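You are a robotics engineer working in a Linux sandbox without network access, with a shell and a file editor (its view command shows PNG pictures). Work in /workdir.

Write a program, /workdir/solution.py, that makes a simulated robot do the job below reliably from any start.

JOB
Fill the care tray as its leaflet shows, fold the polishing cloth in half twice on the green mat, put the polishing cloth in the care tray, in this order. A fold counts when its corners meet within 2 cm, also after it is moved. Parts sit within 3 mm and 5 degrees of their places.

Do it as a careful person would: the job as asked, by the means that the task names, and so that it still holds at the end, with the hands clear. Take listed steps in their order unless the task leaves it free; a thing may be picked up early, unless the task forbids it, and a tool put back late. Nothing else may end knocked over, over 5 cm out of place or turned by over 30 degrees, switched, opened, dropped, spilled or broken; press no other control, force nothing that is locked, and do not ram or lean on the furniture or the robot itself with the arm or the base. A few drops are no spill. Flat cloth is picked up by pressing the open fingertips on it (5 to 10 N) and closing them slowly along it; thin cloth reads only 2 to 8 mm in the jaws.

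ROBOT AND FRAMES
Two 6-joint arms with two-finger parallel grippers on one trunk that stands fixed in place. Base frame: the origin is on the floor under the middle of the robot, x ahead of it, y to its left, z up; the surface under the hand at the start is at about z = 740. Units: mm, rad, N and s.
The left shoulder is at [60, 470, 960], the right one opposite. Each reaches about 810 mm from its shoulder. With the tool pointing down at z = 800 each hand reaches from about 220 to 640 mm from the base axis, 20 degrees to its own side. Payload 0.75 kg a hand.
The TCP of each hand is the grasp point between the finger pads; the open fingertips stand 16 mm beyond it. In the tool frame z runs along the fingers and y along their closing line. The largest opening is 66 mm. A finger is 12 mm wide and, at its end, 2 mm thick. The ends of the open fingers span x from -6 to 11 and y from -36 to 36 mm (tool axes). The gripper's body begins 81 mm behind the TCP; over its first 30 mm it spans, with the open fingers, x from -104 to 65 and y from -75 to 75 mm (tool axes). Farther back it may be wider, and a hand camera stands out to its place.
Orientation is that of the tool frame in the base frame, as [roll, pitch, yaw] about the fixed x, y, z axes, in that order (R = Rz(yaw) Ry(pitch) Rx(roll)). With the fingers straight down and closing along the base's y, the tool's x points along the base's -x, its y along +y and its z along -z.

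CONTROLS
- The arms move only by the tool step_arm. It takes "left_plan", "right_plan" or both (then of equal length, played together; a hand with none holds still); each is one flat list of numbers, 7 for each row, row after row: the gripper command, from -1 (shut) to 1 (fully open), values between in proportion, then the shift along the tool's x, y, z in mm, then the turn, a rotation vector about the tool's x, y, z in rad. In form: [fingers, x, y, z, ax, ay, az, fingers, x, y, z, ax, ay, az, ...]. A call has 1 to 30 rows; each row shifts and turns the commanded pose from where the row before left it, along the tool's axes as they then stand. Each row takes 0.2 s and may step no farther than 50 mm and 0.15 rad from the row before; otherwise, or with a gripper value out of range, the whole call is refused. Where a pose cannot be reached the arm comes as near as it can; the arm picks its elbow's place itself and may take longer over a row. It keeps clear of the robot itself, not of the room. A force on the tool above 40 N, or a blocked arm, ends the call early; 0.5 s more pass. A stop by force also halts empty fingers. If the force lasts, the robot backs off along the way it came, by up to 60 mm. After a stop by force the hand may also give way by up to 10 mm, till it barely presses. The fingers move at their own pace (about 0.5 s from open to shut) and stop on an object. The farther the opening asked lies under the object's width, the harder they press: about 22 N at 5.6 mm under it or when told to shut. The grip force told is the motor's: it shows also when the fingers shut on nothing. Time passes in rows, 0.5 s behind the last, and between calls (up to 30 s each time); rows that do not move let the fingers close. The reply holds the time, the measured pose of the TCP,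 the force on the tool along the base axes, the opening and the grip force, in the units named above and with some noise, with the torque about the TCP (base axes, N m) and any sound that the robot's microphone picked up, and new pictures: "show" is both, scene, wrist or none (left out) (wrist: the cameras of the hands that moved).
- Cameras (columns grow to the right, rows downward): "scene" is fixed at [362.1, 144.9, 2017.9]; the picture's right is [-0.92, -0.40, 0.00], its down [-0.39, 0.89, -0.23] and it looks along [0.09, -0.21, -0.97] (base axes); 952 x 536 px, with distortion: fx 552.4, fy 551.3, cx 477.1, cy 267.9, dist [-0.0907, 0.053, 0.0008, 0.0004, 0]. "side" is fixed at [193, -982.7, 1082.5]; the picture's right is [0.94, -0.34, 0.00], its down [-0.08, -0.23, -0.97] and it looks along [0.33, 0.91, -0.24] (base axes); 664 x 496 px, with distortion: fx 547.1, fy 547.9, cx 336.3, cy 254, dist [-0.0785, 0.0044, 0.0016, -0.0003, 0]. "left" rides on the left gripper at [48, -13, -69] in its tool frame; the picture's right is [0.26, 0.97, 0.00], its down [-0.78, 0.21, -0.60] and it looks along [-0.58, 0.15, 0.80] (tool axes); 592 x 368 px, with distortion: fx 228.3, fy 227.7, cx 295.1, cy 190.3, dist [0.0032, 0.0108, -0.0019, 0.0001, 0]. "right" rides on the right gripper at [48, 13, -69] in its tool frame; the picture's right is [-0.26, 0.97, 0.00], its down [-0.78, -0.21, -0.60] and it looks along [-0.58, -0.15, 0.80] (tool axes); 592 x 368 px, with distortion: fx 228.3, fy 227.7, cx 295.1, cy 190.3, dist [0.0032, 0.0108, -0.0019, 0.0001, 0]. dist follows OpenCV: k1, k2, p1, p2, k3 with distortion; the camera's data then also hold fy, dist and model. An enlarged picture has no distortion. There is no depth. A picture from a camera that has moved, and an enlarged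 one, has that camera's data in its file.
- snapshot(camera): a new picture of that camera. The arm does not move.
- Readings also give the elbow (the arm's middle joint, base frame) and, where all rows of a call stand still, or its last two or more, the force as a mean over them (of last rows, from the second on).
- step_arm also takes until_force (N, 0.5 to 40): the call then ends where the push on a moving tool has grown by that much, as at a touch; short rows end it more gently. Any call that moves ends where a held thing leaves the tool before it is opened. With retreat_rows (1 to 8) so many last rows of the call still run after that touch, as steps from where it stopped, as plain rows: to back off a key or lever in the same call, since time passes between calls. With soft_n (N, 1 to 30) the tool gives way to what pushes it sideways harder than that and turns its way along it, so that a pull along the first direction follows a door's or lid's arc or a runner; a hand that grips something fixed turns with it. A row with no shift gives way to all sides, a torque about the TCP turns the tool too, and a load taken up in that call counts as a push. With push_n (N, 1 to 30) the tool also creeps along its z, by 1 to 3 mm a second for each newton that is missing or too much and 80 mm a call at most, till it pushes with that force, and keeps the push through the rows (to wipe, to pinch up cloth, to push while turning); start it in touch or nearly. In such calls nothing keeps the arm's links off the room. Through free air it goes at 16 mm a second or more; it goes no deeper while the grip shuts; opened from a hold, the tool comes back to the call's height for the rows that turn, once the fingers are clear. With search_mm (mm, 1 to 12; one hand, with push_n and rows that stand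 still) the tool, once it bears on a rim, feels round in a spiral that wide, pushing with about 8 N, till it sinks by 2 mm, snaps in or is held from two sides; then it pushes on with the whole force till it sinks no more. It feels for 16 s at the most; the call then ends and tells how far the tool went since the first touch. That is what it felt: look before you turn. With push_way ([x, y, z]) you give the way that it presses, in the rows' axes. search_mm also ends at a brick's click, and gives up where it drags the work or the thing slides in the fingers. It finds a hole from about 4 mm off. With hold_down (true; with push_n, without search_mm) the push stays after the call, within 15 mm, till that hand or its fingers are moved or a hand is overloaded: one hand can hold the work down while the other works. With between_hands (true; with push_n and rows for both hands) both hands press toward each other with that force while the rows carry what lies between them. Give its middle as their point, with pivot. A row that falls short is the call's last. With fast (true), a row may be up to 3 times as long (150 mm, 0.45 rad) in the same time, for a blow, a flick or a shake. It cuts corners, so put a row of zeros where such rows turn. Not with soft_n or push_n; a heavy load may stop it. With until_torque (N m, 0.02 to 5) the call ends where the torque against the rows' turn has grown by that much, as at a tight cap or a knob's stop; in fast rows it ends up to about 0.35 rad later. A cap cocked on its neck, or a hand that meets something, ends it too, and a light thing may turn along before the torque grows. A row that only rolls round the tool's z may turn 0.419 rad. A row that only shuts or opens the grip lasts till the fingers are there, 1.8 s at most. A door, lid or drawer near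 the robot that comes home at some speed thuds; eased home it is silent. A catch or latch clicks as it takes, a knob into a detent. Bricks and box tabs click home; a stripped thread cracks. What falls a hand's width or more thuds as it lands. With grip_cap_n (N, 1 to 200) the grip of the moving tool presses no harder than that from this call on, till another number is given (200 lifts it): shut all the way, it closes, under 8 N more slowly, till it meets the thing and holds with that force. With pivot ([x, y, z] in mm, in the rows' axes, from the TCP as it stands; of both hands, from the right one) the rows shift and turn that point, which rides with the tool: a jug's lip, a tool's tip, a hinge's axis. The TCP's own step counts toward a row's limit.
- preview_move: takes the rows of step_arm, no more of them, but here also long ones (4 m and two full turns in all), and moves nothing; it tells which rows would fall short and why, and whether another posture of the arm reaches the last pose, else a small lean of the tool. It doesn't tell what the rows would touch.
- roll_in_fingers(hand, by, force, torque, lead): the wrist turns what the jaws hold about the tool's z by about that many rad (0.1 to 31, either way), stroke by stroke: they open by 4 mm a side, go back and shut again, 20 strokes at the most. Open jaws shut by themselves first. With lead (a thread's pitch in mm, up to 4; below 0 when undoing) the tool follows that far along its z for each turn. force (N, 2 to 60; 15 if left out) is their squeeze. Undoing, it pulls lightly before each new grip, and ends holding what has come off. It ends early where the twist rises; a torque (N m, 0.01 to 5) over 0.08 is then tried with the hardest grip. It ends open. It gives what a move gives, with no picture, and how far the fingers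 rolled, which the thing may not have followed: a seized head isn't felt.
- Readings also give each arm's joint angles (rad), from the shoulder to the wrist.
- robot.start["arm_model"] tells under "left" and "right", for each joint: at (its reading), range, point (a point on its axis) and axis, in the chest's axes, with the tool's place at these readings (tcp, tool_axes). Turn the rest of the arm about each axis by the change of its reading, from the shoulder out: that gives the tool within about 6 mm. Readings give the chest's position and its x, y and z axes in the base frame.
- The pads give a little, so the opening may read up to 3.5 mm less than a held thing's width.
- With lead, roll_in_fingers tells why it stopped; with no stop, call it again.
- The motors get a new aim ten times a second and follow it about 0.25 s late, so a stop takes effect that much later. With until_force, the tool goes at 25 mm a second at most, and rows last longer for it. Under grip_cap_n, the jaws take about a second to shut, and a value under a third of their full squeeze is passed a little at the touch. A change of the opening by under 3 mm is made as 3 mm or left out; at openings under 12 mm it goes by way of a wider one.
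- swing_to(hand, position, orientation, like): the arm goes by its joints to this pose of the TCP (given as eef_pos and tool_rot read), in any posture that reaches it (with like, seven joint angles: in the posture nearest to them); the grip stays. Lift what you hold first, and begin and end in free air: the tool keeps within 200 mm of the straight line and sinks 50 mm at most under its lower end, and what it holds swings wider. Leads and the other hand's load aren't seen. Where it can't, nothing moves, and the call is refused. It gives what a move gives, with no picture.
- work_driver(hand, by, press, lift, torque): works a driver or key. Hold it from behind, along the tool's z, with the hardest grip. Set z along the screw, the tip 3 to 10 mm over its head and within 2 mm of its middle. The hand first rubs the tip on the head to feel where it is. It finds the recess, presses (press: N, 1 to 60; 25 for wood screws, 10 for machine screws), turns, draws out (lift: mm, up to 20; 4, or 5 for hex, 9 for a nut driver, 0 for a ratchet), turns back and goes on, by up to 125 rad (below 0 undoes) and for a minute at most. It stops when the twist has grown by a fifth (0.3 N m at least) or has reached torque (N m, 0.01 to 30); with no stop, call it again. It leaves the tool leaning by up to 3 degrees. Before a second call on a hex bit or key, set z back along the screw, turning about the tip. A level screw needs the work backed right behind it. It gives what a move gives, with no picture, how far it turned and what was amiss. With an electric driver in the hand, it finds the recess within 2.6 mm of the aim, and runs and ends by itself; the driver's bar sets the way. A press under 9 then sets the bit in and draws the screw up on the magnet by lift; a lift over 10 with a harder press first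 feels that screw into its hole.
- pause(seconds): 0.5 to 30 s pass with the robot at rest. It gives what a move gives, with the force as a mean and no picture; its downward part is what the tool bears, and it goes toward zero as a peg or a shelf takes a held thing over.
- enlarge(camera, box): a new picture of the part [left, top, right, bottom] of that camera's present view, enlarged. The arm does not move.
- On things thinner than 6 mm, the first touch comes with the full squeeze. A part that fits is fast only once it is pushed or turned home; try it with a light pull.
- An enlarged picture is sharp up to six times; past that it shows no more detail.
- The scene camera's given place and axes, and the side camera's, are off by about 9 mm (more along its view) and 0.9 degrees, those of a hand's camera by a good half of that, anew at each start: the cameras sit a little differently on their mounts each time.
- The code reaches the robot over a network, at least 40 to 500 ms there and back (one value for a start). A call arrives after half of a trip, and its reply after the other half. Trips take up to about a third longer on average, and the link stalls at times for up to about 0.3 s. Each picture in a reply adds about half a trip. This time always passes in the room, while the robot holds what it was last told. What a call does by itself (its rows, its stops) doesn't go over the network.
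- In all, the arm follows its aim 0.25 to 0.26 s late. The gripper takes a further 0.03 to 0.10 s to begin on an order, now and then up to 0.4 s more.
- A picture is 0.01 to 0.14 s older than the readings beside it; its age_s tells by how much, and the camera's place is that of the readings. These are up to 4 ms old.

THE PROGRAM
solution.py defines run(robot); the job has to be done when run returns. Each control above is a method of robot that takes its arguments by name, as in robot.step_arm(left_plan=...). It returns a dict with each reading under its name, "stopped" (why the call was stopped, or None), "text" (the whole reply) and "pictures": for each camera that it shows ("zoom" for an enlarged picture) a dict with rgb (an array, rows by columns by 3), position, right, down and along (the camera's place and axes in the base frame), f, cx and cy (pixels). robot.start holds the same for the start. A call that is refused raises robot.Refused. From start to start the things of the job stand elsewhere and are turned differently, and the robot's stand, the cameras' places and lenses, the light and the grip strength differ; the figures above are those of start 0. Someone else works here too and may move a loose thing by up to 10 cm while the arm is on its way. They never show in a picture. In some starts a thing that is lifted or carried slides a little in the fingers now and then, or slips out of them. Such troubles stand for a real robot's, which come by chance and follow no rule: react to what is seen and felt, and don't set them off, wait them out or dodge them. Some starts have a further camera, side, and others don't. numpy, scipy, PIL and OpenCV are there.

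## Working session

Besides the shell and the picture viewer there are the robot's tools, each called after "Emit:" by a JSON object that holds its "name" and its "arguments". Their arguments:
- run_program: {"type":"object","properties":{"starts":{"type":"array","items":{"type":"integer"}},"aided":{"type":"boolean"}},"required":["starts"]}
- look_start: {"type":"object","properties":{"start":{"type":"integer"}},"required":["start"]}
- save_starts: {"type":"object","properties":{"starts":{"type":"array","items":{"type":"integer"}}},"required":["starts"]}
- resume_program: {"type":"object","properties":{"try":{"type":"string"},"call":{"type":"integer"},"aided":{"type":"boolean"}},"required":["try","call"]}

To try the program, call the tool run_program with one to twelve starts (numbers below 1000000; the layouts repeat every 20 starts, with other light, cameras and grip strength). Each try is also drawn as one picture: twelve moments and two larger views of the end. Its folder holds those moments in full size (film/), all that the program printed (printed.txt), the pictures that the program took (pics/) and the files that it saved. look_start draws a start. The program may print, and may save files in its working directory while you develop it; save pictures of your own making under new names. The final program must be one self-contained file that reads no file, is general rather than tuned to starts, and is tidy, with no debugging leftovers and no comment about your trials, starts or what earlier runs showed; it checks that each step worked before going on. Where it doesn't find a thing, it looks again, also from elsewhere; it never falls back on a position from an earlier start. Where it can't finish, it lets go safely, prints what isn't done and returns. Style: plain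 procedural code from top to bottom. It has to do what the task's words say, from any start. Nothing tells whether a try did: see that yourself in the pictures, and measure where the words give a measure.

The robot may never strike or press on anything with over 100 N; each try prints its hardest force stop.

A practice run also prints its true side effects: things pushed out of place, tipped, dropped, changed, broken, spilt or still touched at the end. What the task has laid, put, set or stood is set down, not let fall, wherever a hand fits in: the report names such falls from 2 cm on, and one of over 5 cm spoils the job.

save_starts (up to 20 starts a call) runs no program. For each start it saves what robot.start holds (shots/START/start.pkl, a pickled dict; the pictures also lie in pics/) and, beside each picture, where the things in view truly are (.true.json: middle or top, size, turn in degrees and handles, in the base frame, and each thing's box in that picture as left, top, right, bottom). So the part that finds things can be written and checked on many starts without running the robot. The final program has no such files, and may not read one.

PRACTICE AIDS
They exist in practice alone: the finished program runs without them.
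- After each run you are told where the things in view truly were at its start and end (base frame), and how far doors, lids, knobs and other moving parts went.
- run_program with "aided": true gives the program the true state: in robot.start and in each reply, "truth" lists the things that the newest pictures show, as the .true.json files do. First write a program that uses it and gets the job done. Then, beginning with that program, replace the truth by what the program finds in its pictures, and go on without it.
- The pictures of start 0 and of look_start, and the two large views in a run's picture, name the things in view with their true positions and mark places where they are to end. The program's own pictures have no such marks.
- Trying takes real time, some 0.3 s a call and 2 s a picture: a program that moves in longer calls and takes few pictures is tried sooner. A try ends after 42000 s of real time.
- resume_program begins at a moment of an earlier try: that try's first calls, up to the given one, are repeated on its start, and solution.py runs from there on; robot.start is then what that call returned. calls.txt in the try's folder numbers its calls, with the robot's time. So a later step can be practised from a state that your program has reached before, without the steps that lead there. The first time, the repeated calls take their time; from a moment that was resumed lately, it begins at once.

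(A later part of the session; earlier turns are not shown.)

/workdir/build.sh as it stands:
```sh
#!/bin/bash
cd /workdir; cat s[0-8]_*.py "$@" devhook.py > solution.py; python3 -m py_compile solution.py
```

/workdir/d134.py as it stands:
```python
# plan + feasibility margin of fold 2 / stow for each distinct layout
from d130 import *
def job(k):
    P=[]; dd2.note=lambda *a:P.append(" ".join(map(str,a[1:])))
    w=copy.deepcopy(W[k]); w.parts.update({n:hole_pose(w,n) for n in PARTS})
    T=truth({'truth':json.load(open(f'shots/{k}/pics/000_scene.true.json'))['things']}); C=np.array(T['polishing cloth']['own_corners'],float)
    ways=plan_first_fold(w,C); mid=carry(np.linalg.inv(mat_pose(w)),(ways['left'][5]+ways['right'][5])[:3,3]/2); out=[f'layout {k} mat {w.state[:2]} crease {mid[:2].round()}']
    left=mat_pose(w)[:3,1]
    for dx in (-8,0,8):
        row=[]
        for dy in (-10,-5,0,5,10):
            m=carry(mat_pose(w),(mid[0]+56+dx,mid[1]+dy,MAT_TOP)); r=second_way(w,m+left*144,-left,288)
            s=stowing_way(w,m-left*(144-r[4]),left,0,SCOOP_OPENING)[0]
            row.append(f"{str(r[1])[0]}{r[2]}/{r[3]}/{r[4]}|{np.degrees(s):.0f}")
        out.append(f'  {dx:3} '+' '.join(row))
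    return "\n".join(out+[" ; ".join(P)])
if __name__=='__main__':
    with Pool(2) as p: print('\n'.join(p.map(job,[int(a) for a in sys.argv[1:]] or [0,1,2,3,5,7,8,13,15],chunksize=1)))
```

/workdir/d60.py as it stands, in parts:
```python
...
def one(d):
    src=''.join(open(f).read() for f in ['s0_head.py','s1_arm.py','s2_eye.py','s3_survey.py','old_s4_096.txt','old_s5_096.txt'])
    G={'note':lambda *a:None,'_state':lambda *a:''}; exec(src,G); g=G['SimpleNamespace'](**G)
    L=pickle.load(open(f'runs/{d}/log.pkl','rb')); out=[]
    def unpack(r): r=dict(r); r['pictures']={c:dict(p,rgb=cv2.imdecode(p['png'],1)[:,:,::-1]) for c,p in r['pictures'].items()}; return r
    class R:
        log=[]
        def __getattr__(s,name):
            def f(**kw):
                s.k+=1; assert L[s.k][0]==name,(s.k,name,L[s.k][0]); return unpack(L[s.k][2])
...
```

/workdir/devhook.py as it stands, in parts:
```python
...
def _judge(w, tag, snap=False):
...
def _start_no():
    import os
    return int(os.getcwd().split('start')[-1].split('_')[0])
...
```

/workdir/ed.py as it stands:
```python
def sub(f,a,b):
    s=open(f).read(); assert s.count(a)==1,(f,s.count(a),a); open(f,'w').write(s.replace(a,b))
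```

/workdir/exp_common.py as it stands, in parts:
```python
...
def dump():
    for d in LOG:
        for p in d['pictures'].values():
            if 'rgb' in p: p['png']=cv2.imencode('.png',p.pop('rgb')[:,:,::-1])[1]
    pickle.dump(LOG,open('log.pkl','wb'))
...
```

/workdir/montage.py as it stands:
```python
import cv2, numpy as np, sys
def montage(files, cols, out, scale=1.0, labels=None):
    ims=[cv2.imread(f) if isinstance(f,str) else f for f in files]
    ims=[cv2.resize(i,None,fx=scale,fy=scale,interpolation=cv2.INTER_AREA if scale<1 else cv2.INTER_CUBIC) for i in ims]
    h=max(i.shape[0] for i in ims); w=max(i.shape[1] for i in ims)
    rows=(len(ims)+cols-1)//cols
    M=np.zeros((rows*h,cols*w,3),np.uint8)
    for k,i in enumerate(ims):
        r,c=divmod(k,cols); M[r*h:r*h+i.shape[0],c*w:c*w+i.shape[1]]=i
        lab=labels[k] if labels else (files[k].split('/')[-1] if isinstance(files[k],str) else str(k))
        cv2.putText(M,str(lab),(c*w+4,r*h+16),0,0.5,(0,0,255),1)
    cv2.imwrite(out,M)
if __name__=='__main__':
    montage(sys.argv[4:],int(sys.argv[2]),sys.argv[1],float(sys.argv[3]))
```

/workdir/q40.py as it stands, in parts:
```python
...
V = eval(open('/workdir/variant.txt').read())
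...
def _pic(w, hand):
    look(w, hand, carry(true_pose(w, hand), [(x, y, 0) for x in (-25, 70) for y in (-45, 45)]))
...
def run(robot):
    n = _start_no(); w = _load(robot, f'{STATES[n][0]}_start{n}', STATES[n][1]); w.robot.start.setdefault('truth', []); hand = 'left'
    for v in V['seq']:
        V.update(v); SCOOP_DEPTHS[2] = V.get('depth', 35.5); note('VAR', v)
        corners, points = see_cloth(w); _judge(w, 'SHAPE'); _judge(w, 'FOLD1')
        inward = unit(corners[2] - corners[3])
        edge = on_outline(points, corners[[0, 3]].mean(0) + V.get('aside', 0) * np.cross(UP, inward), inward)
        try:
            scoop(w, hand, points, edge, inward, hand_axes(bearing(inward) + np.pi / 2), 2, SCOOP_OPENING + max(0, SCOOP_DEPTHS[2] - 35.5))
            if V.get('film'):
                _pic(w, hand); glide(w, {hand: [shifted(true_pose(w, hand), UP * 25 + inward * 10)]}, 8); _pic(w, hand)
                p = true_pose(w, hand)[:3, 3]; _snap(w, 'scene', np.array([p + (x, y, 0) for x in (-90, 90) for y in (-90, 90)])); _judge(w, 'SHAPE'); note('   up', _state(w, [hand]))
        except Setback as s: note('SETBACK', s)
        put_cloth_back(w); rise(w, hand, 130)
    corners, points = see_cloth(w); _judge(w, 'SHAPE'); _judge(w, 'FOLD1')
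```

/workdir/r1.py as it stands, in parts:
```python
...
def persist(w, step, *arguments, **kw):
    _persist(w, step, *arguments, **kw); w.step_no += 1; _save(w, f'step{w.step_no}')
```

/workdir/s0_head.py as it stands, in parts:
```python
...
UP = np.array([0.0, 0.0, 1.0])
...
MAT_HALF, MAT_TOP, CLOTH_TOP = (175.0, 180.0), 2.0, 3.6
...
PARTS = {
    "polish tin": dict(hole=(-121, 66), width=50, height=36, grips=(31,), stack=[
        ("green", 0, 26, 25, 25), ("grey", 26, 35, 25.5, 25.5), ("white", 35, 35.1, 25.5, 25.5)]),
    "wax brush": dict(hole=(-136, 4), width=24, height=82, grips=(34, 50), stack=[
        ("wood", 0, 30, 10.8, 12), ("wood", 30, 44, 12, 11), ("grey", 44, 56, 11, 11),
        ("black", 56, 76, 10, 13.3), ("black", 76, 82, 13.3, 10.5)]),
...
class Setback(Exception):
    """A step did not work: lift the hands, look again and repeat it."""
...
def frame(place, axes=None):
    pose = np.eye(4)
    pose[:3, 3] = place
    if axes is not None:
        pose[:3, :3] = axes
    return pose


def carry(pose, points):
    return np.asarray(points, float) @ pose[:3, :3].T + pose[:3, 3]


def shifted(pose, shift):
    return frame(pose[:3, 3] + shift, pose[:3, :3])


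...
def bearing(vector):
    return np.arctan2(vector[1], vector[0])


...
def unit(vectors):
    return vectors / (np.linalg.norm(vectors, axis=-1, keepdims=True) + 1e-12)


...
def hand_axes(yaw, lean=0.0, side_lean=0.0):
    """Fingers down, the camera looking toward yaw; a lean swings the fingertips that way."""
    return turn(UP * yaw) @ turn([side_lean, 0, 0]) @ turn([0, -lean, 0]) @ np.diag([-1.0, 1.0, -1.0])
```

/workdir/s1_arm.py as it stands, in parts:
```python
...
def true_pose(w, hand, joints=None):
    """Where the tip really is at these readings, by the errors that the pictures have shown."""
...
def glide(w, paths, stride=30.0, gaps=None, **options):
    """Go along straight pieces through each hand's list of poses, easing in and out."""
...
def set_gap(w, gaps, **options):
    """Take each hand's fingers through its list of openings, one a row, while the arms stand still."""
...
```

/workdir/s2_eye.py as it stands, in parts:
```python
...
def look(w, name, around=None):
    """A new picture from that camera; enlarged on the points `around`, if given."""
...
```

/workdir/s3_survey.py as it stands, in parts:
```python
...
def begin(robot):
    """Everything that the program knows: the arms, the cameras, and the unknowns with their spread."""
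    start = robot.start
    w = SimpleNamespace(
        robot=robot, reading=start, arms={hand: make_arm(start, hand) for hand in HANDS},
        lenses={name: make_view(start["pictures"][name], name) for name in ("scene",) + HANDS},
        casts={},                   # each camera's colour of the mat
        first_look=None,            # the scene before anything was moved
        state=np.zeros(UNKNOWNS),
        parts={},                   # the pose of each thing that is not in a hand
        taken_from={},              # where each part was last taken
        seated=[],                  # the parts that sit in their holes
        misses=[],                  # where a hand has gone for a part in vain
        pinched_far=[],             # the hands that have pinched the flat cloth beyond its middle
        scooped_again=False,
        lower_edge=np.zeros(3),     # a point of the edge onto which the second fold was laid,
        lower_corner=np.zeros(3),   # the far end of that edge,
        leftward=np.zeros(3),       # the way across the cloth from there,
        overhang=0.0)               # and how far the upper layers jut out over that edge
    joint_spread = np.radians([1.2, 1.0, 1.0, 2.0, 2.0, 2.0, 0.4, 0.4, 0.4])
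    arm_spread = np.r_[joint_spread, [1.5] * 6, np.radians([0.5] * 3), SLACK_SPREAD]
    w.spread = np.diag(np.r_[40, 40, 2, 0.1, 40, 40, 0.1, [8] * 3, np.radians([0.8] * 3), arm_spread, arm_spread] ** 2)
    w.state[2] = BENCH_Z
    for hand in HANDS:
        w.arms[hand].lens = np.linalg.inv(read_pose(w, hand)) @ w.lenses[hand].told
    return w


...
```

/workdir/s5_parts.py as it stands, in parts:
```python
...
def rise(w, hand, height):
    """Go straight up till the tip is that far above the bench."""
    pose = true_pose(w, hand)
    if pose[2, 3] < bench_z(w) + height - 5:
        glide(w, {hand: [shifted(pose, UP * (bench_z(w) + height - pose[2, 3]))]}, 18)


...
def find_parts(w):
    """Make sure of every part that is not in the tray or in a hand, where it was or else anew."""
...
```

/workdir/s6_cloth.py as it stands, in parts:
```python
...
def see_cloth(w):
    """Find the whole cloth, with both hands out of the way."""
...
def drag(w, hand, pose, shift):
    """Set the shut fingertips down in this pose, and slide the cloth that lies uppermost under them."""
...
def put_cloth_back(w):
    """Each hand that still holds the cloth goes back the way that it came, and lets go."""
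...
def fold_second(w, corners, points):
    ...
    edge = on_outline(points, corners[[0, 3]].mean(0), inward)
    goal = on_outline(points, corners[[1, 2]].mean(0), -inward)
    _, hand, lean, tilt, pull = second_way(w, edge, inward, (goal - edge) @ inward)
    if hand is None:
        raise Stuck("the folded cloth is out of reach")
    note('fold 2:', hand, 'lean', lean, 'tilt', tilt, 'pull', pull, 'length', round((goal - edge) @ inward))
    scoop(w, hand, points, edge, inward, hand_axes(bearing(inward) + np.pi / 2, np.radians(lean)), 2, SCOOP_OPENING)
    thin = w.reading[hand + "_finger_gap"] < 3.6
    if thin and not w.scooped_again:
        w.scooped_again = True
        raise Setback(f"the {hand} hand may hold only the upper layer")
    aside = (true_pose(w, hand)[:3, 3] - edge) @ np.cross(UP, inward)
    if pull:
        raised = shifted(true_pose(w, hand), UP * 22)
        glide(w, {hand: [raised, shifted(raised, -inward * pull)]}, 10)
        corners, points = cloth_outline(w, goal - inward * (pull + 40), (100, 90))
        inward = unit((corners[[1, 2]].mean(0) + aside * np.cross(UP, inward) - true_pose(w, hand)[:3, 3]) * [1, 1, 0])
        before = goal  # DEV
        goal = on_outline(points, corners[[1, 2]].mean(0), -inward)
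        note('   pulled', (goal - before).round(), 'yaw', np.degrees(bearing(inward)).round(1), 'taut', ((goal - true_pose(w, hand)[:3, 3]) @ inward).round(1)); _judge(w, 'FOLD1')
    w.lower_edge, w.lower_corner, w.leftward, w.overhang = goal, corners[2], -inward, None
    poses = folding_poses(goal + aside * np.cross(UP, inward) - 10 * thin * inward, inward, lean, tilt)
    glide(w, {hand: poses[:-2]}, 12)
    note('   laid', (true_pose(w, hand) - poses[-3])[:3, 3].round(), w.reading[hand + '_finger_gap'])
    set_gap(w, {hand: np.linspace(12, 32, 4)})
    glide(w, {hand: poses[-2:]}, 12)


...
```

```bash
cd /workdir/runs/139_start601/pics && python3 ../../../montage.py /workdir/v/a.png 4 0.66 352_zoom.png 358_zoom.png 364_zoom.png 367_zoom.png 369_zoom.png 371_zoom.png 373_zoom.png 374_zoom.png 388_zoom.png 394_zoom.png 400_zoom.png $(ls *.png | awk -F_ '$1>401 && $1<412') ; ls | tail -64 | grep png | tr '\n' ' '
```

```text
380_scene.png 381_zoom.png 383_zoom.png 388_zoom.png 390_zoom.png 392_zoom.png 394_zoom.png 396_zoom.png 398_zoom.png 400_zoom.png 402_zoom.png 405_zoom.png 407_zoom.png 409_zoom.png 410_zoom.png 416_scene.png 417_zoom.png 419_zoom.png 424_zoom.png 426_zoom.png 428_zoom.png 430_zoom.png 432_zoom.png 434_zoom.png 436_zoom.png 438_zoom.png 441_zoom.png 443_zoom.png 445_zoom.png 446_zoom.png 452_scene.png 453_zoom.png 
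```

View /workdir/v/a.png

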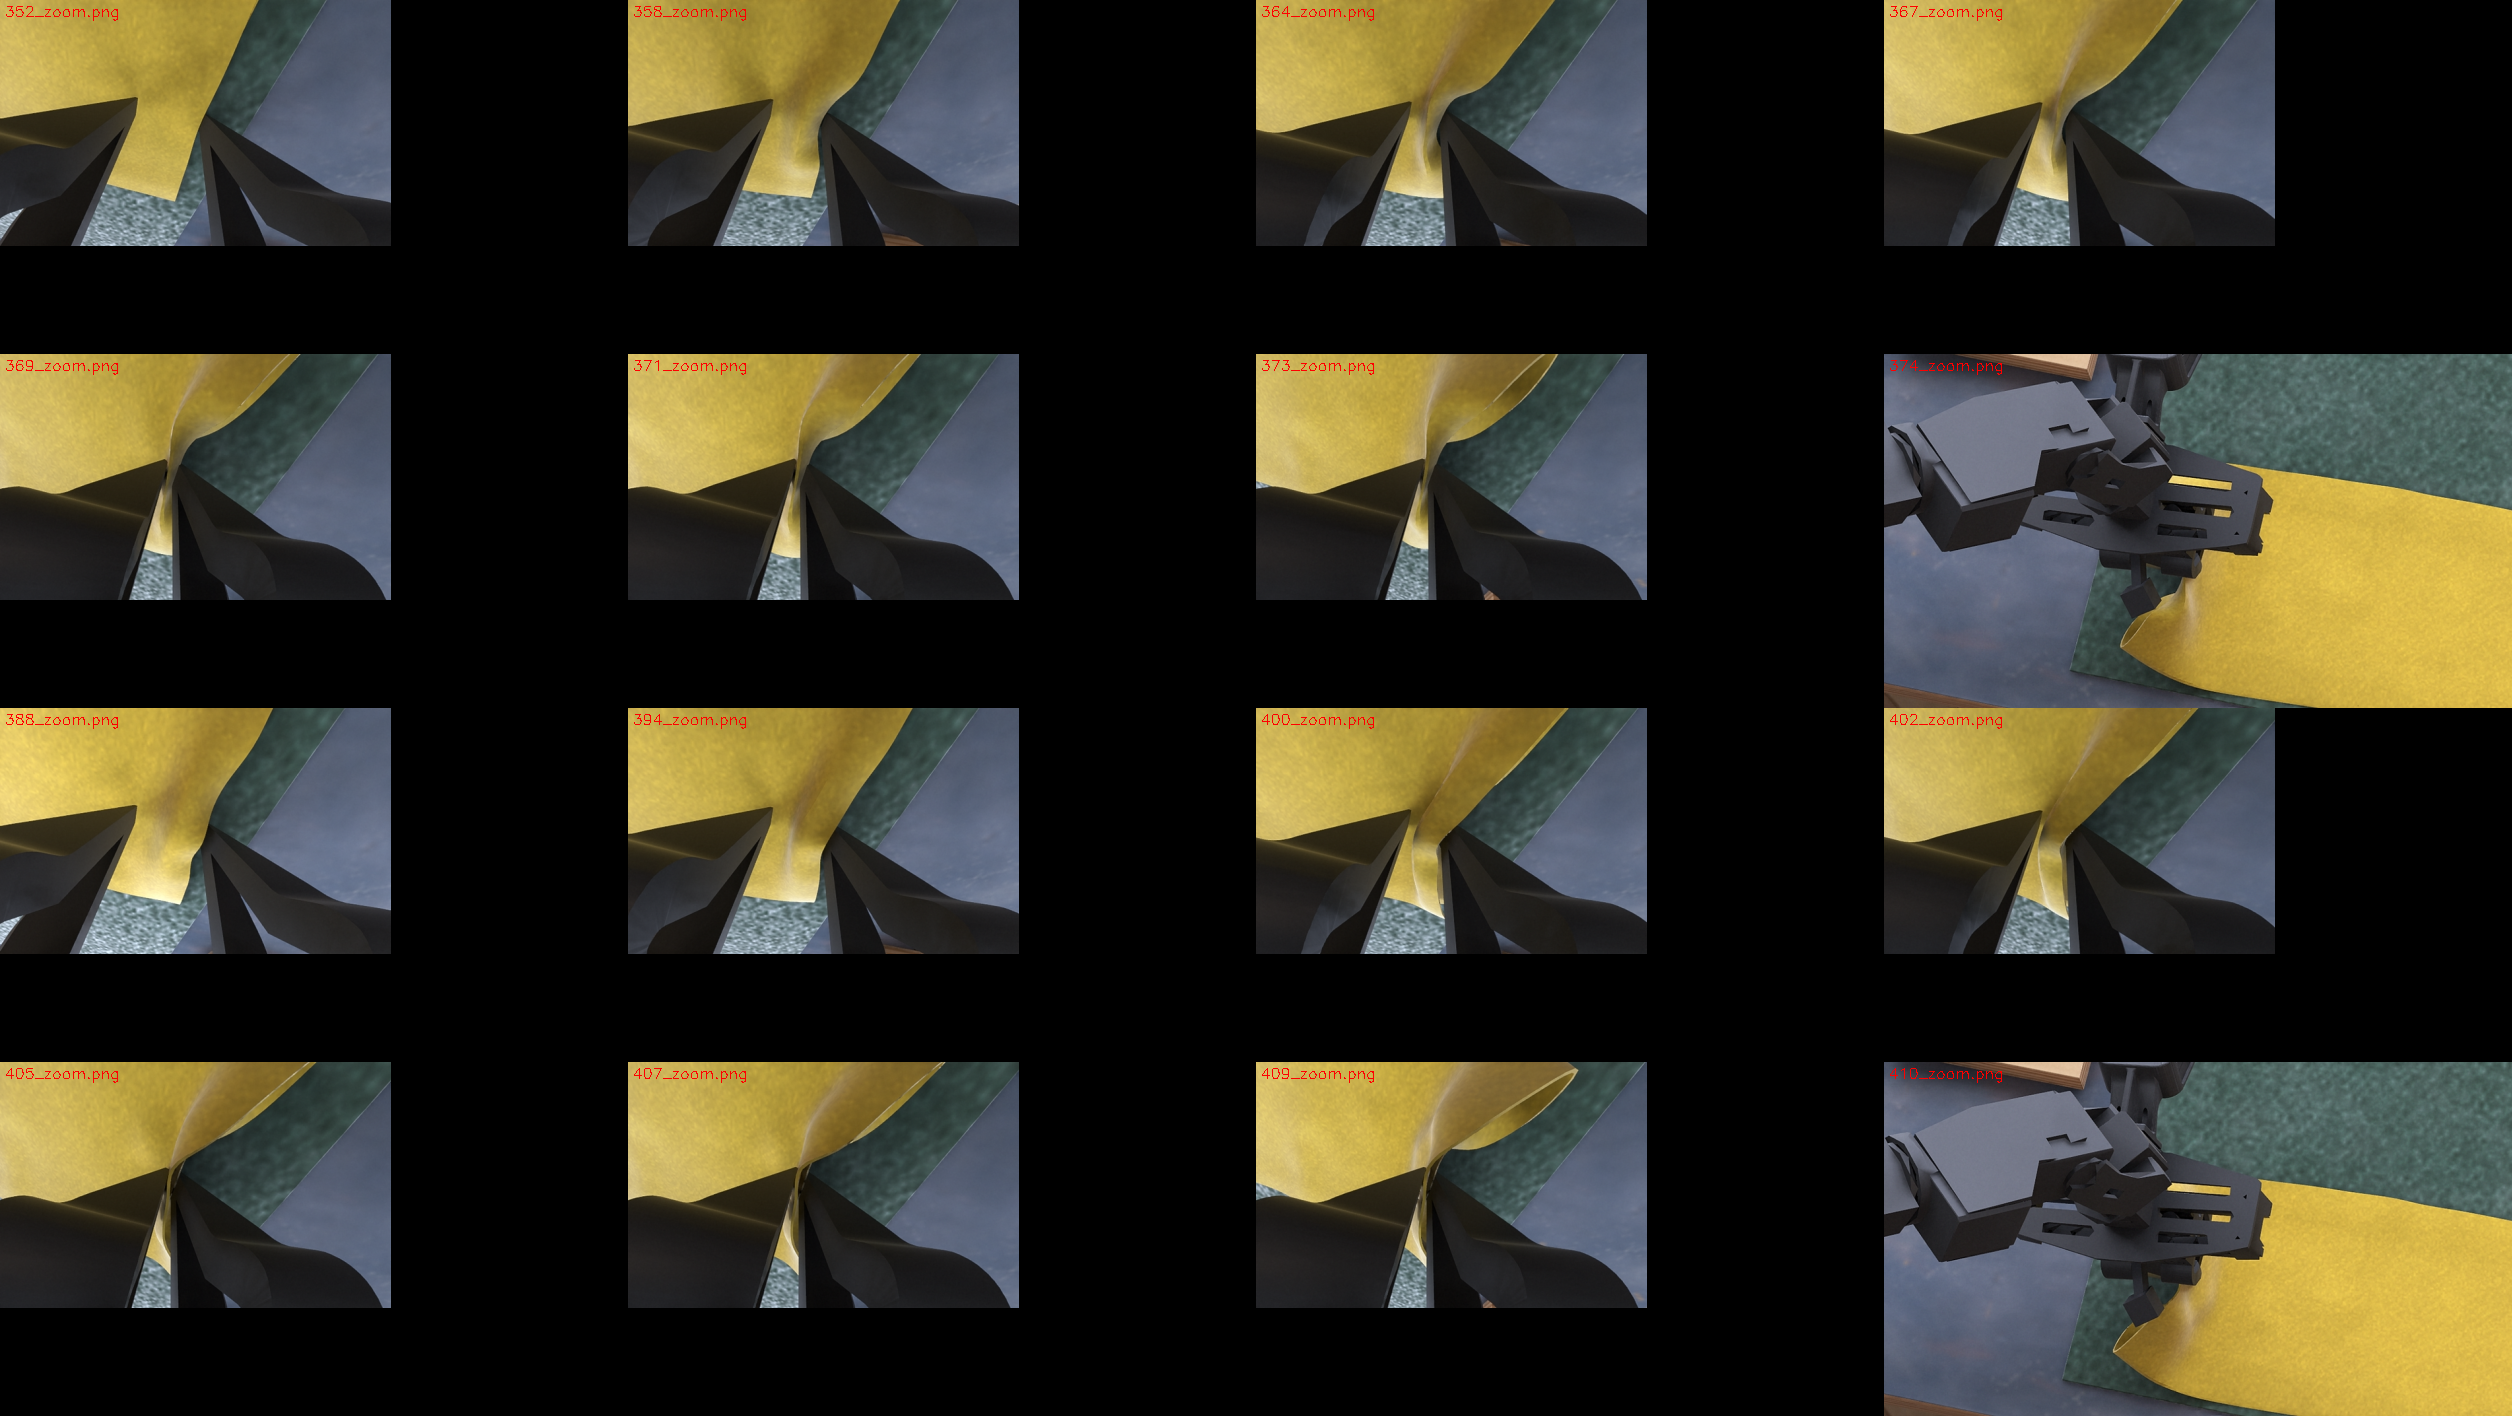

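```bash
cd /workdir; python3 - <<'E'
from ed import sub
sub('q40.py','''        put_cloth_back(w); rise(w, hand, 130)
''','''        if 'air' in V and w.arms[hand].load:
            base = frame(edge, hand_axes(bearing(inward) + np.pi / 2)); (a, z), opening, path = V['air']
            glide(w, {hand: [shifted(base, inward * a + UP * z)]}, 8); set_gap(w, {hand: np.linspace(12, opening, 4)})
            if V.get('pic'): _pic(w, hand)
            glide(w, {hand: [shifted(base, inward * a + UP * z) for a, z in path]}, 6)
            if V.get('pic'): _pic(w, hand)
        put_cloth_back(w); rise(w, hand, 130)
''')
E
echo "dict(pic=1, seq=[dict(air=((30,26),44,[(30,50)])), {}, dict(air=((29,12),44,[(-20,8),(-25,40)])), {}, {}])" > variant.txt; ./build.sh q40.py
```

```text
(no output)
```

Emit:
{"name": "resume_program", "arguments": {"try": "138_start601", "call": 295, "aided": true}}

```text
start 601: the program ran to its end; ended at 1069 s after 153 calls; force stops 0; side effects: none; picture: runs/140_start601/film.png
truly, at the start (base frame, mm): polish tin middle [390.0, 226.0, 758.0], turned -56.0 degrees; oil bottle middle [627.0, 172.0, 784.0], turned 140.0 degrees; wax brush middle [643.0, 236.0, 781.0], turned -105.0 degrees; beech touch up pen middle [500.0, 170.0, 792.0], turned -90.0 degrees; white touch up pen middle [500.0, 250.0, 792.0], turned -90.0 degrees; beech filler stick middle [301.0, 187.0, 770.0], turned 121.0 degrees; white filler stick middle [412.0, 150.0, 770.0], turned -106.0 degrees; polishing cloth middle [482.0, -29.0, 744.0], its own corners [[330.0, 98.0, 743.0], [348.0, -179.0, 743.0], [633.0, -147.0, 743.0], [618.0, 108.0, 743.0]], 94% lying open; green mat top [470.0, -65.0, 742.0], turned -90.0 degrees; care tray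 top [526.0, -370.0, 744.0], turned -90.0 degrees; care tray middle [470.0, -370.0, 755.0], turned -90.0 degrees; small drawer box middle [570.0, 530.0, 762.0], turned -90.0 degrees
truly, at the end (base frame, mm): polish tin middle [348.0, -305.0, 764.0], turned -99.0 degrees; oil bottle middle [395.0, -349.0, 790.0], turned 60.0 degrees; wax brush middle [332.0, -366.0, 787.0], turned 147.0 degrees; beech touch up pen middle [400.0, -405.0, 794.0], turned -135.0 degrees; white touch up pen middle [401.0, -451.0, 794.0], turned -120.0 degrees; beech filler stick middle [345.0, -406.0, 776.0], turned 90.0 degrees; white filler stick middle [345.0, -449.0, 776.0], turned -90.0 degrees; polishing cloth middle [372.0, -22.0, 745.0], its own corners [[406.0, 116.0, 743.0], [445.0, -167.0, 744.0], [450.0, -153.0, 745.0], [422.0, 133.0, 741.0]], 50% lying open; green mat top [470.0, -65.0, 742.0], turned -90.0 degrees; care tray top [526.0, -370.0, 744.0], turned -90.0 degrees; riser side middle [365.0, -680.0, 780.0], turned 90.0 degrees; riser divider middle [435.0, -680.0, 780.0], turned 90.0 degrees; riser side middle [505.0, -680.0, 780.0], turned 90.0 degrees; care tray middle [470.0, -370.0, 755.0], turned -90.0 degrees; small drawer box middle [570.0, 530.0, 762.0], turned -90.0 degrees
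cpu 5.2
```

```bash
cd /workdir; grep -E "VAR|SHAPE|FOLD|jog|swept|shut|lifted|up |SETB" runs/140_start601/notes.txt | cut -c1-150
```

```text
VAR {'air': ((30, 26), 44, [(30, 50)])}
SHAPE [[447, 92, 743], [450, -195, 743], [450, -194, 745], [447, 95, 745]] top 746.0 0.52
FOLD1 gaps 4 2 [0, -3, -2] [0, -1, -2] top 746.0
   jog 1.6 [ 2.  37.3] [0.8 6. ] 8.1
   swept [20.6 33.7] [0.9 4.5] 17.9
   shut 3.4 15
   lifted 3.1 15
VAR {}
SHAPE [[431, 93, 743], [451, -195, 743], [450, -191, 745], [435, 98, 744]] top 755.0 0.51
FOLD1 gaps 6 5 [-4, -5, -1] [1, -4, -2] top 755.0
   jog 1.3 [ 2.3 37.4] [1.  6.7] 11.8
   swept [21.6 34.2] [0.8 4. ] 14.7
   shut 6.5 17
   lifted 6.2 16
VAR {'air': ((29, 12), 44, [(-20, 8), (-25, 40)])}
SHAPE [[429, 93, 743], [451, -194, 743], [451, -191, 745], [432, 98, 744]] top 755.0 0.51
FOLD1 gaps 6 4 [-3, -5, -1] [0, -3, -2] top 755.0
   jog 1.7 [-2.3 33.9] [0.8 6.6] 12.3
   swept [22.6 36.3] [0.8 4.7] 14.1
   shut 4.0 33
   lifted 3.1 33
VAR {}
SHAPE [[429, 107, 743], [449, -180, 744], [451, -171, 745], [430, 117, 744]] top 756.0 0.52
FOLD1 gaps 10 9 [-1, -10, -1] [-2, -9, -1] top 756.0
   jog 3.8 [-9.6 27.7] [-1.5  3.2] 10.1
   jog 1.4 [-0.  36.1] [0.8 6.2] 10.7
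   swept [25.7 40.1] [0.7 4.6] 14.0
   shut 3.7 33
   lifted 3.1 33
VAR {}
SHAPE [[425, 117, 743], [447, -169, 744], [451, -158, 745], [428, 129, 741]] top 757.0 0.5
FOLD1 gaps 13 12 [-3, -12, 2] [-4, -11, -1] top 757.0
   jog 3.7 [-5.  29.7] [-1.4  3.3] 10.6
   jog 0.3 [ 0.5 36.4] [2.1 7.8] 7.6
   swept [20.  33.3] [1.6 4.5] 16.7
   shut 3.4 25
   lifted 3.4 24
SHAPE [[408, 115, 743], [447, -168, 744], [452, -154, 745], [424, 132, 741]] top 760.0 0.5
FOLD1 gaps 23 15 [-16, -17, 2] [-5, -14, -1] top 760.0
```

```bash
cd /workdir; cat q25.py; cat only.py; cat force.py; cat p12.py | head -30; python3 - <<'E'
import pickle,numpy as np
exec(open('d130.py').read().split('def case')[0])
for k,w in enumerate(W):
    m=w.state[:2]; x0=max(m[0]-170,307); 
    lim=min([p[1,3]-(PARTS[n]['width']/2 if n in PARTS else 60)-(m[1]+164) for n,p in w.parts.items() if x0-40<p[0,3]<x0+165]+[200])
    print(k,m,round(lim),len(w.parts),end=' | ')
E
```

```text
def drag2(w, hand, pose, shift):
    w.arms[hand].gap = 0.0
    travel(w, hand, shifted(pose, UP * 22))
    glide(w, {hand: [shifted(pose, UP * 14)]}, 4)
    glide(w, {hand: [pose]}, 3, until_force=3)
    first = true_pose(w, hand)
    goal, stroke = true_pose(w, hand)[:3, 3] + shift, shift + 4 * unit(shift) + 2 * mat_pose(w)[:3, 0]
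    for _ in range(3):
        glide(w, {hand: [shifted(true_pose(w, hand), stroke)]}, 3, **pressing(w, hand, 2.0))
        note('   combed', hand, shift.round(), (true_pose(w, hand) - first)[:3, 3].round(1), 'z', round(first[2, 3] - pose[2, 3], 1))
        stroke = (goal - true_pose(w, hand)[:3, 3]) * [1, 1, 0]
        if stroke @ unit(shift) < 2.5:
            break
    glide(w, {hand: [shifted(true_pose(w, hand), UP * 30)]}, 8)
def comb(w):
    corners, points = see_cloth(w)
    C0 = _own(w)
    inward = unit(corners[2] - corners[3])
    edge = on_outline(points, corners[[0, 3]].mean(0), inward)
    goal = on_outline(points, corners[[1, 2]].mean(0), -inward)
    _, hand, lean, tilt, pull = second_way(w, edge, inward, (goal - edge) @ inward)
    axes = hand_axes(bearing(inward) + np.pi / 2, np.radians(lean))
    def shot():
        w.arms[hand].gap = SCOOP_OPENING
        travel(w, hand, frame(edge + inward * 12 + UP * 25, axes))
        _peek(w, hand, edge, inward, look(w, hand, np.array([edge + (x, y, 0) for x in (-50, 60) for y in (-50, 20)])))
    shot()
    drag2(w, hand, frame(edge + inward * 22, axes), inward * 6)
    shot()
    see_cloth(w); C1 = _own(w)
    note('COMB NL NR FR FL moved', (C1 - C0)[:, :2].round(1).tolist(), 'FL-NL', (C0[3] - C0[0])[:2].round(1), '->', (C1[3] - C1[0])[:2].round(1))
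_begin, _persist = begin, persist
def begin(robot):
    w = _begin(robot); m = _truth(robot.start).get('green mat_top'); w.true_mat = m['top'] if m else None; w.step_no = 0
    return w
def persist(w, step, *arguments, **kw):
    _persist(w, step, *arguments, **kw); w.step_no += 1; _save(w, f'step{w.step_no}')
def run(robot):
    w = begin(robot); persist(w, survey)
    find_parts(w); w.step_no = 8
    persist(w, change_cloth, fold_first, "flat", "folded once")
    persist(w, comb)
    persist(w, change_cloth, fold_second, "folded once", "folded twice")
    persist(w, square_cloth)
    persist(w, change_cloth, stow_cloth, "folded twice", "in the tray")

def run(robot):
    w = begin(robot); persist(w, survey)
    find_parts(w); w.step_no = 8
    persist(w, change_cloth, fold_first, "flat", "folded once")

_pinch = pinch
_FORCED = eval(open('/workdir/variant.txt').read())
def pinch(w, hand, pose):
    if not hasattr(w, 'C0'): r = _last_truth(w); w.C0 = _mine(w, r, _truth(r)['polishing cloth']['own_corners'])
    a, b = w.C0[ENDS[hand]]; by = _FORCED.get(_start_no(), (0, 0))[hand == 'right']
    _pinch(w, hand, shifted(pose, mat_pose(w)[:3, 0] * by))
    note('PIN', hand, 'forced', by, 'aim', round(float((pose[:3, 3] - (a + b) / 2) @ unit(b - a)), 1), 'end', round(float((true_pose(w, hand)[:3, 3] - (a + b) / 2) @ unit(b - a)), 1))

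_TRIALS = eval(open('/workdir/variant.txt').read())
def pinch(w, hand, pose):
    opening, ease, lift, *offsets = _TRIALS[_start_no()]
    if not hasattr(w, 'C0'): r = _last_truth(w); w.C0 = _mine(w, r, _truth(r)['polishing cloth']['own_corners'])
    a, b = w.C0[ENDS[hand]]; off = lambda: round(float((true_pose(w, hand)[:3, 3] - (a + b) / 2) @ unit(b - a)), 1)
    pose = shifted(pose, mat_pose(w)[:3, 0] * offsets[hand == 'right'])
    for _ in range(3):
        hover(w, hand, pose, opening)
        land(w, hand, pose, 1.2); o1, g1 = off(), w.reading[hand + '_finger_gap']
        gaps = [*closing(opening, ease), ease, ease] if ease > 11 else [*closing(opening, ease), 0, 0]
        play(w, {hand: [true_pose(w, hand)] * len(gaps)}, {hand: gaps}, **pressing(w, hand, 9.0)); o2, g2, z = off(), w.reading[hand + '_finger_gap'], true_pose(w, hand)[2, 3]
        if lift: glide(w, {hand: [shifted(true_pose(w, hand), UP * lift)]}, 2)
        if lift:
            dz = true_pose(w, hand)[2, 3] - z; set_gap(w, {hand: [g2, 0, 0, 0]}); ok = 1.2 < w.reading[hand + '_finger_gap'] < 5.5
            if ok: w.arms[hand].load, w.arms[hand].trail = w.reading[hand + '_finger_gap'], [true_pose(w, hand)]
        else: ok = shut_on_cloth(w, hand, 1.2, 5.5, 1.0); dz = true_pose(w, hand)[2, 3] - z
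        note('PIN', hand[0], opening, ease, lift, 'off', o1, o2, 'gaps', g1, g2, w.reading[hand + '_finger_gap'], round(w.reading[hand + '_finger_force']), 'dz', round(dz, 1))
        if ok: return
    raise Stuck('no grip')
def run(robot):
    w = begin(robot); persist(w, survey)
    find_parts(w); w.step_no = 8
    try: persist(w, change_cloth, fold_first, "flat", "folded once", tries=2)
    except Stuck as e:
        if 'reach' not in str(e): raise
        note('FAKE'); _fake(w); persist(w, change_cloth, fold_first, "flat", "folded once", tries=2)
    corners, points = see_cloth(w); out = []
    r = _last_truth(w); C = _mine(w, r, _truth(r)['polishing cloth']['own_corners'])
    pack = lambda v: dict(name=v.name, pose=v.pose, focal=v.focal, centre=v.centre, png=cv2.imencode('.png', v.rgb)[1], hidden=np.packbits(v.hidden), cast=w.casts[v.name])
0 [ 520. -115.] 3 8 | 1 [470. -65.] 39 8 | 2 [470. -15.] 52 8 | 3 [470.  35.] 44 8 | 4 [470. -15.] 40 8 | 5 [420. -15.] 51 8 | 6 [470. -15.] 33 8 | 7 [420.  35.] 18 8 | 8 [470.  85.] 97 8 | 9 [470. -15.] 74 8 | 10 [470.  35.] 80 8 | 11 [470. -15.] 55 8 | 12 [470. -15.] 64 8 | 13 [520. -15.] 122 8 | 14 [470.  35.] 53 8 | 15 [520.  35.] 70 8 | 16 [470. -15.] 79 8 | 17 [470. -15.] 67 8 | 18 [470. -15.] 77 8 | 19 [470. -15.] 45 8 | 
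```

```bash
cd /workdir && sed 's/; w.parts.update({n:hole_pose(w,n) for n in PARTS})//; s/for dx in (-8,0,8)/for dx in (0,)/; s/for dy in (-10,-5,0,5,10)/for dy in (-5,0,5)/; s/^    ways=plan_first_fold(w,C); /    try: ways=plan_first_fold(w,C)\n    except Stuck: return f"layout {k} stuck"\n    /; s/return "\\n".join(out+.*/return " ".join(out)/' d134.py > d135.py; python3 d135.py $(seq 1 19) | cut -c1-150
```

```text
layout 1 stuck
layout 2 mat [470. -15.] crease [-148.   20.]     0 l0/24/30|0 l0/18/30|0 l0/18/30|0
layout 3 mat [470.  35.] crease [-148.   20.]     0 l0/0/90|0 l0/0/90|0 l0/0/90|6
layout 4 mat [470. -15.] crease [-148.   -7.]     0 l0/24/60|0 l6/24/30|0 l0/24/30|0
layout 5 mat [420. -15.] crease [-98.  20.]     0 l0/24/30|0 l0/18/30|0 l0/18/30|0
layout 6 mat [470. -15.] crease [-148.   10.]     0 l0/24/30|0 l0/24/30|0 l6/24/0|0
layout 7 stuck
layout 8 mat [470.  85.] crease [-148.   20.]     0 l0/0/30|0 l0/0/30|0 l0/0/0|0
layout 9 mat [470. -15.] crease [-148.   20.]     0 l0/12/60|0 l0/12/60|0 l0/18/30|0
layout 10 stuck
layout 11 mat [470. -15.] crease [-148.   10.]     0 l0/18/60|0 l0/24/30|0 l0/24/30|0
layout 12 mat [470. -15.] crease [-148.   10.]     0 l0/18/60|0 l0/18/60|0 l0/24/30|0
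layout 13 mat [520. -15.] crease [-155.   20.]     0 l0/12/90|0 l0/12/90|0 l0/12/90|0
layout 14 stuck
layout 15 stuck
layout 16 mat [470. -15.] crease [-148.   20.]     0 l0/12/60|0 l0/12/60|0 l0/12/60|0
layout 17 mat [470. -15.] crease [-148.   10.]     0 l0/18/60|0 l0/18/60|0 l0/12/60|0
layout 18 mat [470. -15.] crease [-148.   20.]     0 l0/12/60|0 l0/12/60|0 l0/12/60|0
layout 19 mat [470. -15.] crease [-148.    0.]     0 l18/24/0|0 l18/24/0|0 l18/24/0|0
```

```bash
cd /workdir && mkdir -p bak140 && cp s[0-7]_*.py bak140/ && python3 - <<'E'
from ed import sub
sub('s6_cloth.py','''    if thin and not w.scooped_again:
        w.scooped_again = True
        raise Setback(f"the {hand} hand may hold only the upper layer")
''','')
sub('s6_cloth.py','- 10 * thin * inward','- 15 * thin * inward')
sub('s3_survey.py','''        scooped_again=False,
''','')
E
cat > q41.py <<'E'

# cloth-only chain with the top layer slid outward first; variant.txt = {start: dict}
V = eval(open('/workdir/variant.txt').read())
def _v(k, d=None): return V.get(_start_no(), {}).get(k, V.get(k, d))
_rock, _soc, _scoop = rock, shut_on_cloth, scoop
_FILM = []
def _pic(w, hand):
    if getattr(w, 'filming', 0):
        v = look(w, hand, carry(true_pose(w, hand), [(x, y, 0) for x in (-20, 45) for y in (-30, 30)])); _FILM.append(cv2.imencode('.jpg', v.rgb[:, :, ::-1])[1]); _pickle.dump(_FILM, open('film.pkl', 'wb'))
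def rock(w, hand, *a, **k):
    r = _rock(w, hand, *a, **k); _pic(w, hand); return r
def shut_on_cloth(w, hand, *a):
    r = _soc(w, hand, *a); _pic(w, hand); return r
def scoop(w, hand, points, edge, inward, axes, layers, opening):
    w.filming = layers == 2 and _v('film')
    _scoop(w, hand, points, edge, inward, axes, layers, opening); _pic(w, hand); w.filming = 0
def comb(w):
    corners, points = see_cloth(w)
    inward = unit(corners[2] - corners[3]); far = unit(corners[3] - corners[0])
    spot = corners[3] - 45 * far + 35 * inward + UP * (MAT_TOP - CLOTH_TOP)
    drag(w, 'left', frame(spot, hand_axes(bearing(inward) + np.pi / 2)), -inward * _v('slide'))
    see_cloth(w); _judge(w, 'FOLD1')
def run(robot):
    w = begin(robot); persist(w, survey)
    find_parts(w); w.step_no = 8
    persist(w, change_cloth, fold_first, "flat", "folded once")
    persist(w, even_fold)
    if _v('slide'): persist(w, comb)
    persist(w, change_cloth, fold_second, "folded once", "folded twice")
    persist(w, square_cloth)
    persist(w, change_cloth, stow_cloth, "folded twice", "in the tray")
E
echo "dict(film=1, slide=6)" > variant.txt; grep -n "rgb" devhook.py | head -5; ./build.sh r1.py q41.py
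```

```text
14:            p = dict(p); p['png'] = cv2.imencode('.png', p.pop('rgb')[:, :, ::-1], [cv2.IMWRITE_PNG_COMPRESSION, 1])[1]; d['pictures'][c] = p
47:    px = project(v, around); size = np.array(v.rgb.shape[1::-1]); half = size / 2 * np.clip((np.ptp(px, axis=0) / size).max(), 1 / 6, 0.9)
93:    p = dict(L[0][2]['pictures']['side']); p['rgb'] = cv2.imdecode(p['png'], 1); w.sidepic = p; w.film = True
107:    _PEEKS.append((edge, inward, v.pose, v.focal, v.centre, v.rgb, v.hidden, w.casts[hand])); _pickle.dump(_PEEKS, open('peeks.pkl', 'wb'))
119:    _RIDGES.append((hand, true_pose(w, hand), v.pose, v.focal, v.centre, cv2.imencode('.png', v.rgb)[1], np.packbits(v.hidden), w.casts[hand])); _pickle.dump(_RIDGES, open('ridges.pkl', 'wb'))
```

```bash
cd /workdir && ls -la --time-style=full-iso s*.py q41.py r1.py final.py build.sh variant.txt cand_*.py && cat q41.py && cat r1.py && cat variant.txt && wc -l s*_*.py
```

```text
-rwxr-xr-x 1 agent agent    106 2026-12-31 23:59:47.265092395 +0000 build.sh
-rw-r--r-- 1 agent agent 104520 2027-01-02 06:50:20.946350747 +0000 cand_107.py
-rw-r--r-- 1 agent agent 105551 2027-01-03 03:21:14.469183598 +0000 cand_126.py
-rw-r--r-- 1 agent agent 107314 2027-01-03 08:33:34.542777657 +0000 cand_133.py
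-rw-r--r-- 1 agent agent 108521 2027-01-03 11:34:04.399130930 +0000 cand_138.py
-rw-r--r-- 1 agent agent   1631 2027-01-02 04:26:21.789549519 +0000 final.py
-rw-r--r-- 1 agent agent   1620 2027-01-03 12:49:21.140731204 +0000 q41.py
-rw-r--r-- 1 agent agent    313 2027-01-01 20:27:57.598798712 +0000 r1.py
-rw-r--r-- 1 agent agent   6804 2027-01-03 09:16:19.825189274 +0000 s0_head.py
-rw-r--r-- 1 agent agent  10876 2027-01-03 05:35:22.394451453 +0000 s1_arm.py
-rw-r--r-- 1 agent agent  14830 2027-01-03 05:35:22.395081264 +0000 s2_eye.py
-rw-r--r-- 1 agent agent   8106 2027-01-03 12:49:21.138760582 +0000 s3_survey.py
-rw-r--r-- 1 agent agent  14259 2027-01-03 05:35:22.396243386 +0000 s4_parts_eye.py
-rw-r--r-- 1 agent agent  26708 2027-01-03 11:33:42.082039868 +0000 s5_parts.py
-rw-r--r-- 1 agent agent  29897 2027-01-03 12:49:21.138549172 +0000 s6_cloth.py
-rw-r--r-- 1 agent agent   1955 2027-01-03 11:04:37.416686987 +0000 s7_run.py
-rw-r--r-- 1 agent agent 125255 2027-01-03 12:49:21.155114834 +0000 solution.py
-rw-r--r-- 1 agent agent     22 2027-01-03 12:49:21.140731204 +0000 variant.txt

# cloth-only chain with the top layer slid outward first; variant.txt = {start: dict}
V = eval(open('/workdir/variant.txt').read())
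def _v(k, d=None): return V.get(_start_no(), {}).get(k, V.get(k, d))
_rock, _soc, _scoop = rock, shut_on_cloth, scoop
_FILM = []
def _pic(w, hand):
    if getattr(w, 'filming', 0):
        v = look(w, hand, carry(true_pose(w, hand), [(x, y, 0) for x in (-20, 45) for y in (-30, 30)])); _FILM.append(cv2.imencode('.jpg', v.rgb[:, :, ::-1])[1]); _pickle.dump(_FILM, open('film.pkl', 'wb'))
def rock(w, hand, *a, **k):
    r = _rock(w, hand, *a, **k); _pic(w, hand); return r
def shut_on_cloth(w, hand, *a):
    r = _soc(w, hand, *a); _pic(w, hand); return r
def scoop(w, hand, points, edge, inward, axes, layers, opening):
    w.filming = layers == 2 and _v('film')
    _scoop(w, hand, points, edge, inward, axes, layers, opening); _pic(w, hand); w.filming = 0
def comb(w):
    corners, points = see_cloth(w)
    inward = unit(corners[2] - corners[3]); far = unit(corners[3] - corners[0])
    spot = corners[3] - 45 * far + 35 * inward + UP * (MAT_TOP - CLOTH_TOP)
    drag(w, 'left', frame(spot, hand_axes(bearing(inward) + np.pi / 2)), -inward * _v('slide'))
    see_cloth(w); _judge(w, 'FOLD1')
def run(robot):
    w = begin(robot); persist(w, survey)
    find_parts(w); w.step_no = 8
    persist(w, change_cloth, fold_first, "flat", "folded once")
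    persist(w, even_fold)
    if _v('slide'): persist(w, comb)
    persist(w, change_cloth, fold_second, "folded once", "folded twice")
    persist(w, square_cloth)
    persist(w, change_cloth, stow_cloth, "folded twice", "in the tray")

_begin, _persist = begin, persist
def begin(robot):
    w = _begin(robot); m = _truth(robot.start).get('green mat_top'); w.true_mat = m['top'] if m else None; w.step_no = 0
    return w
def persist(w, step, *arguments, **kw):
    _persist(w, step, *arguments, **kw); w.step_no += 1; _save(w, f'step{w.step_no}')
dict(film=1, slide=6)
   159 s0_head.py
   221 s1_arm.py
   293 s2_eye.py
   165 s3_survey.py
   272 s4_parts_eye.py
   524 s5_parts.py
   541 s6_cloth.py
    45 s7_run.py
  2220 total
```

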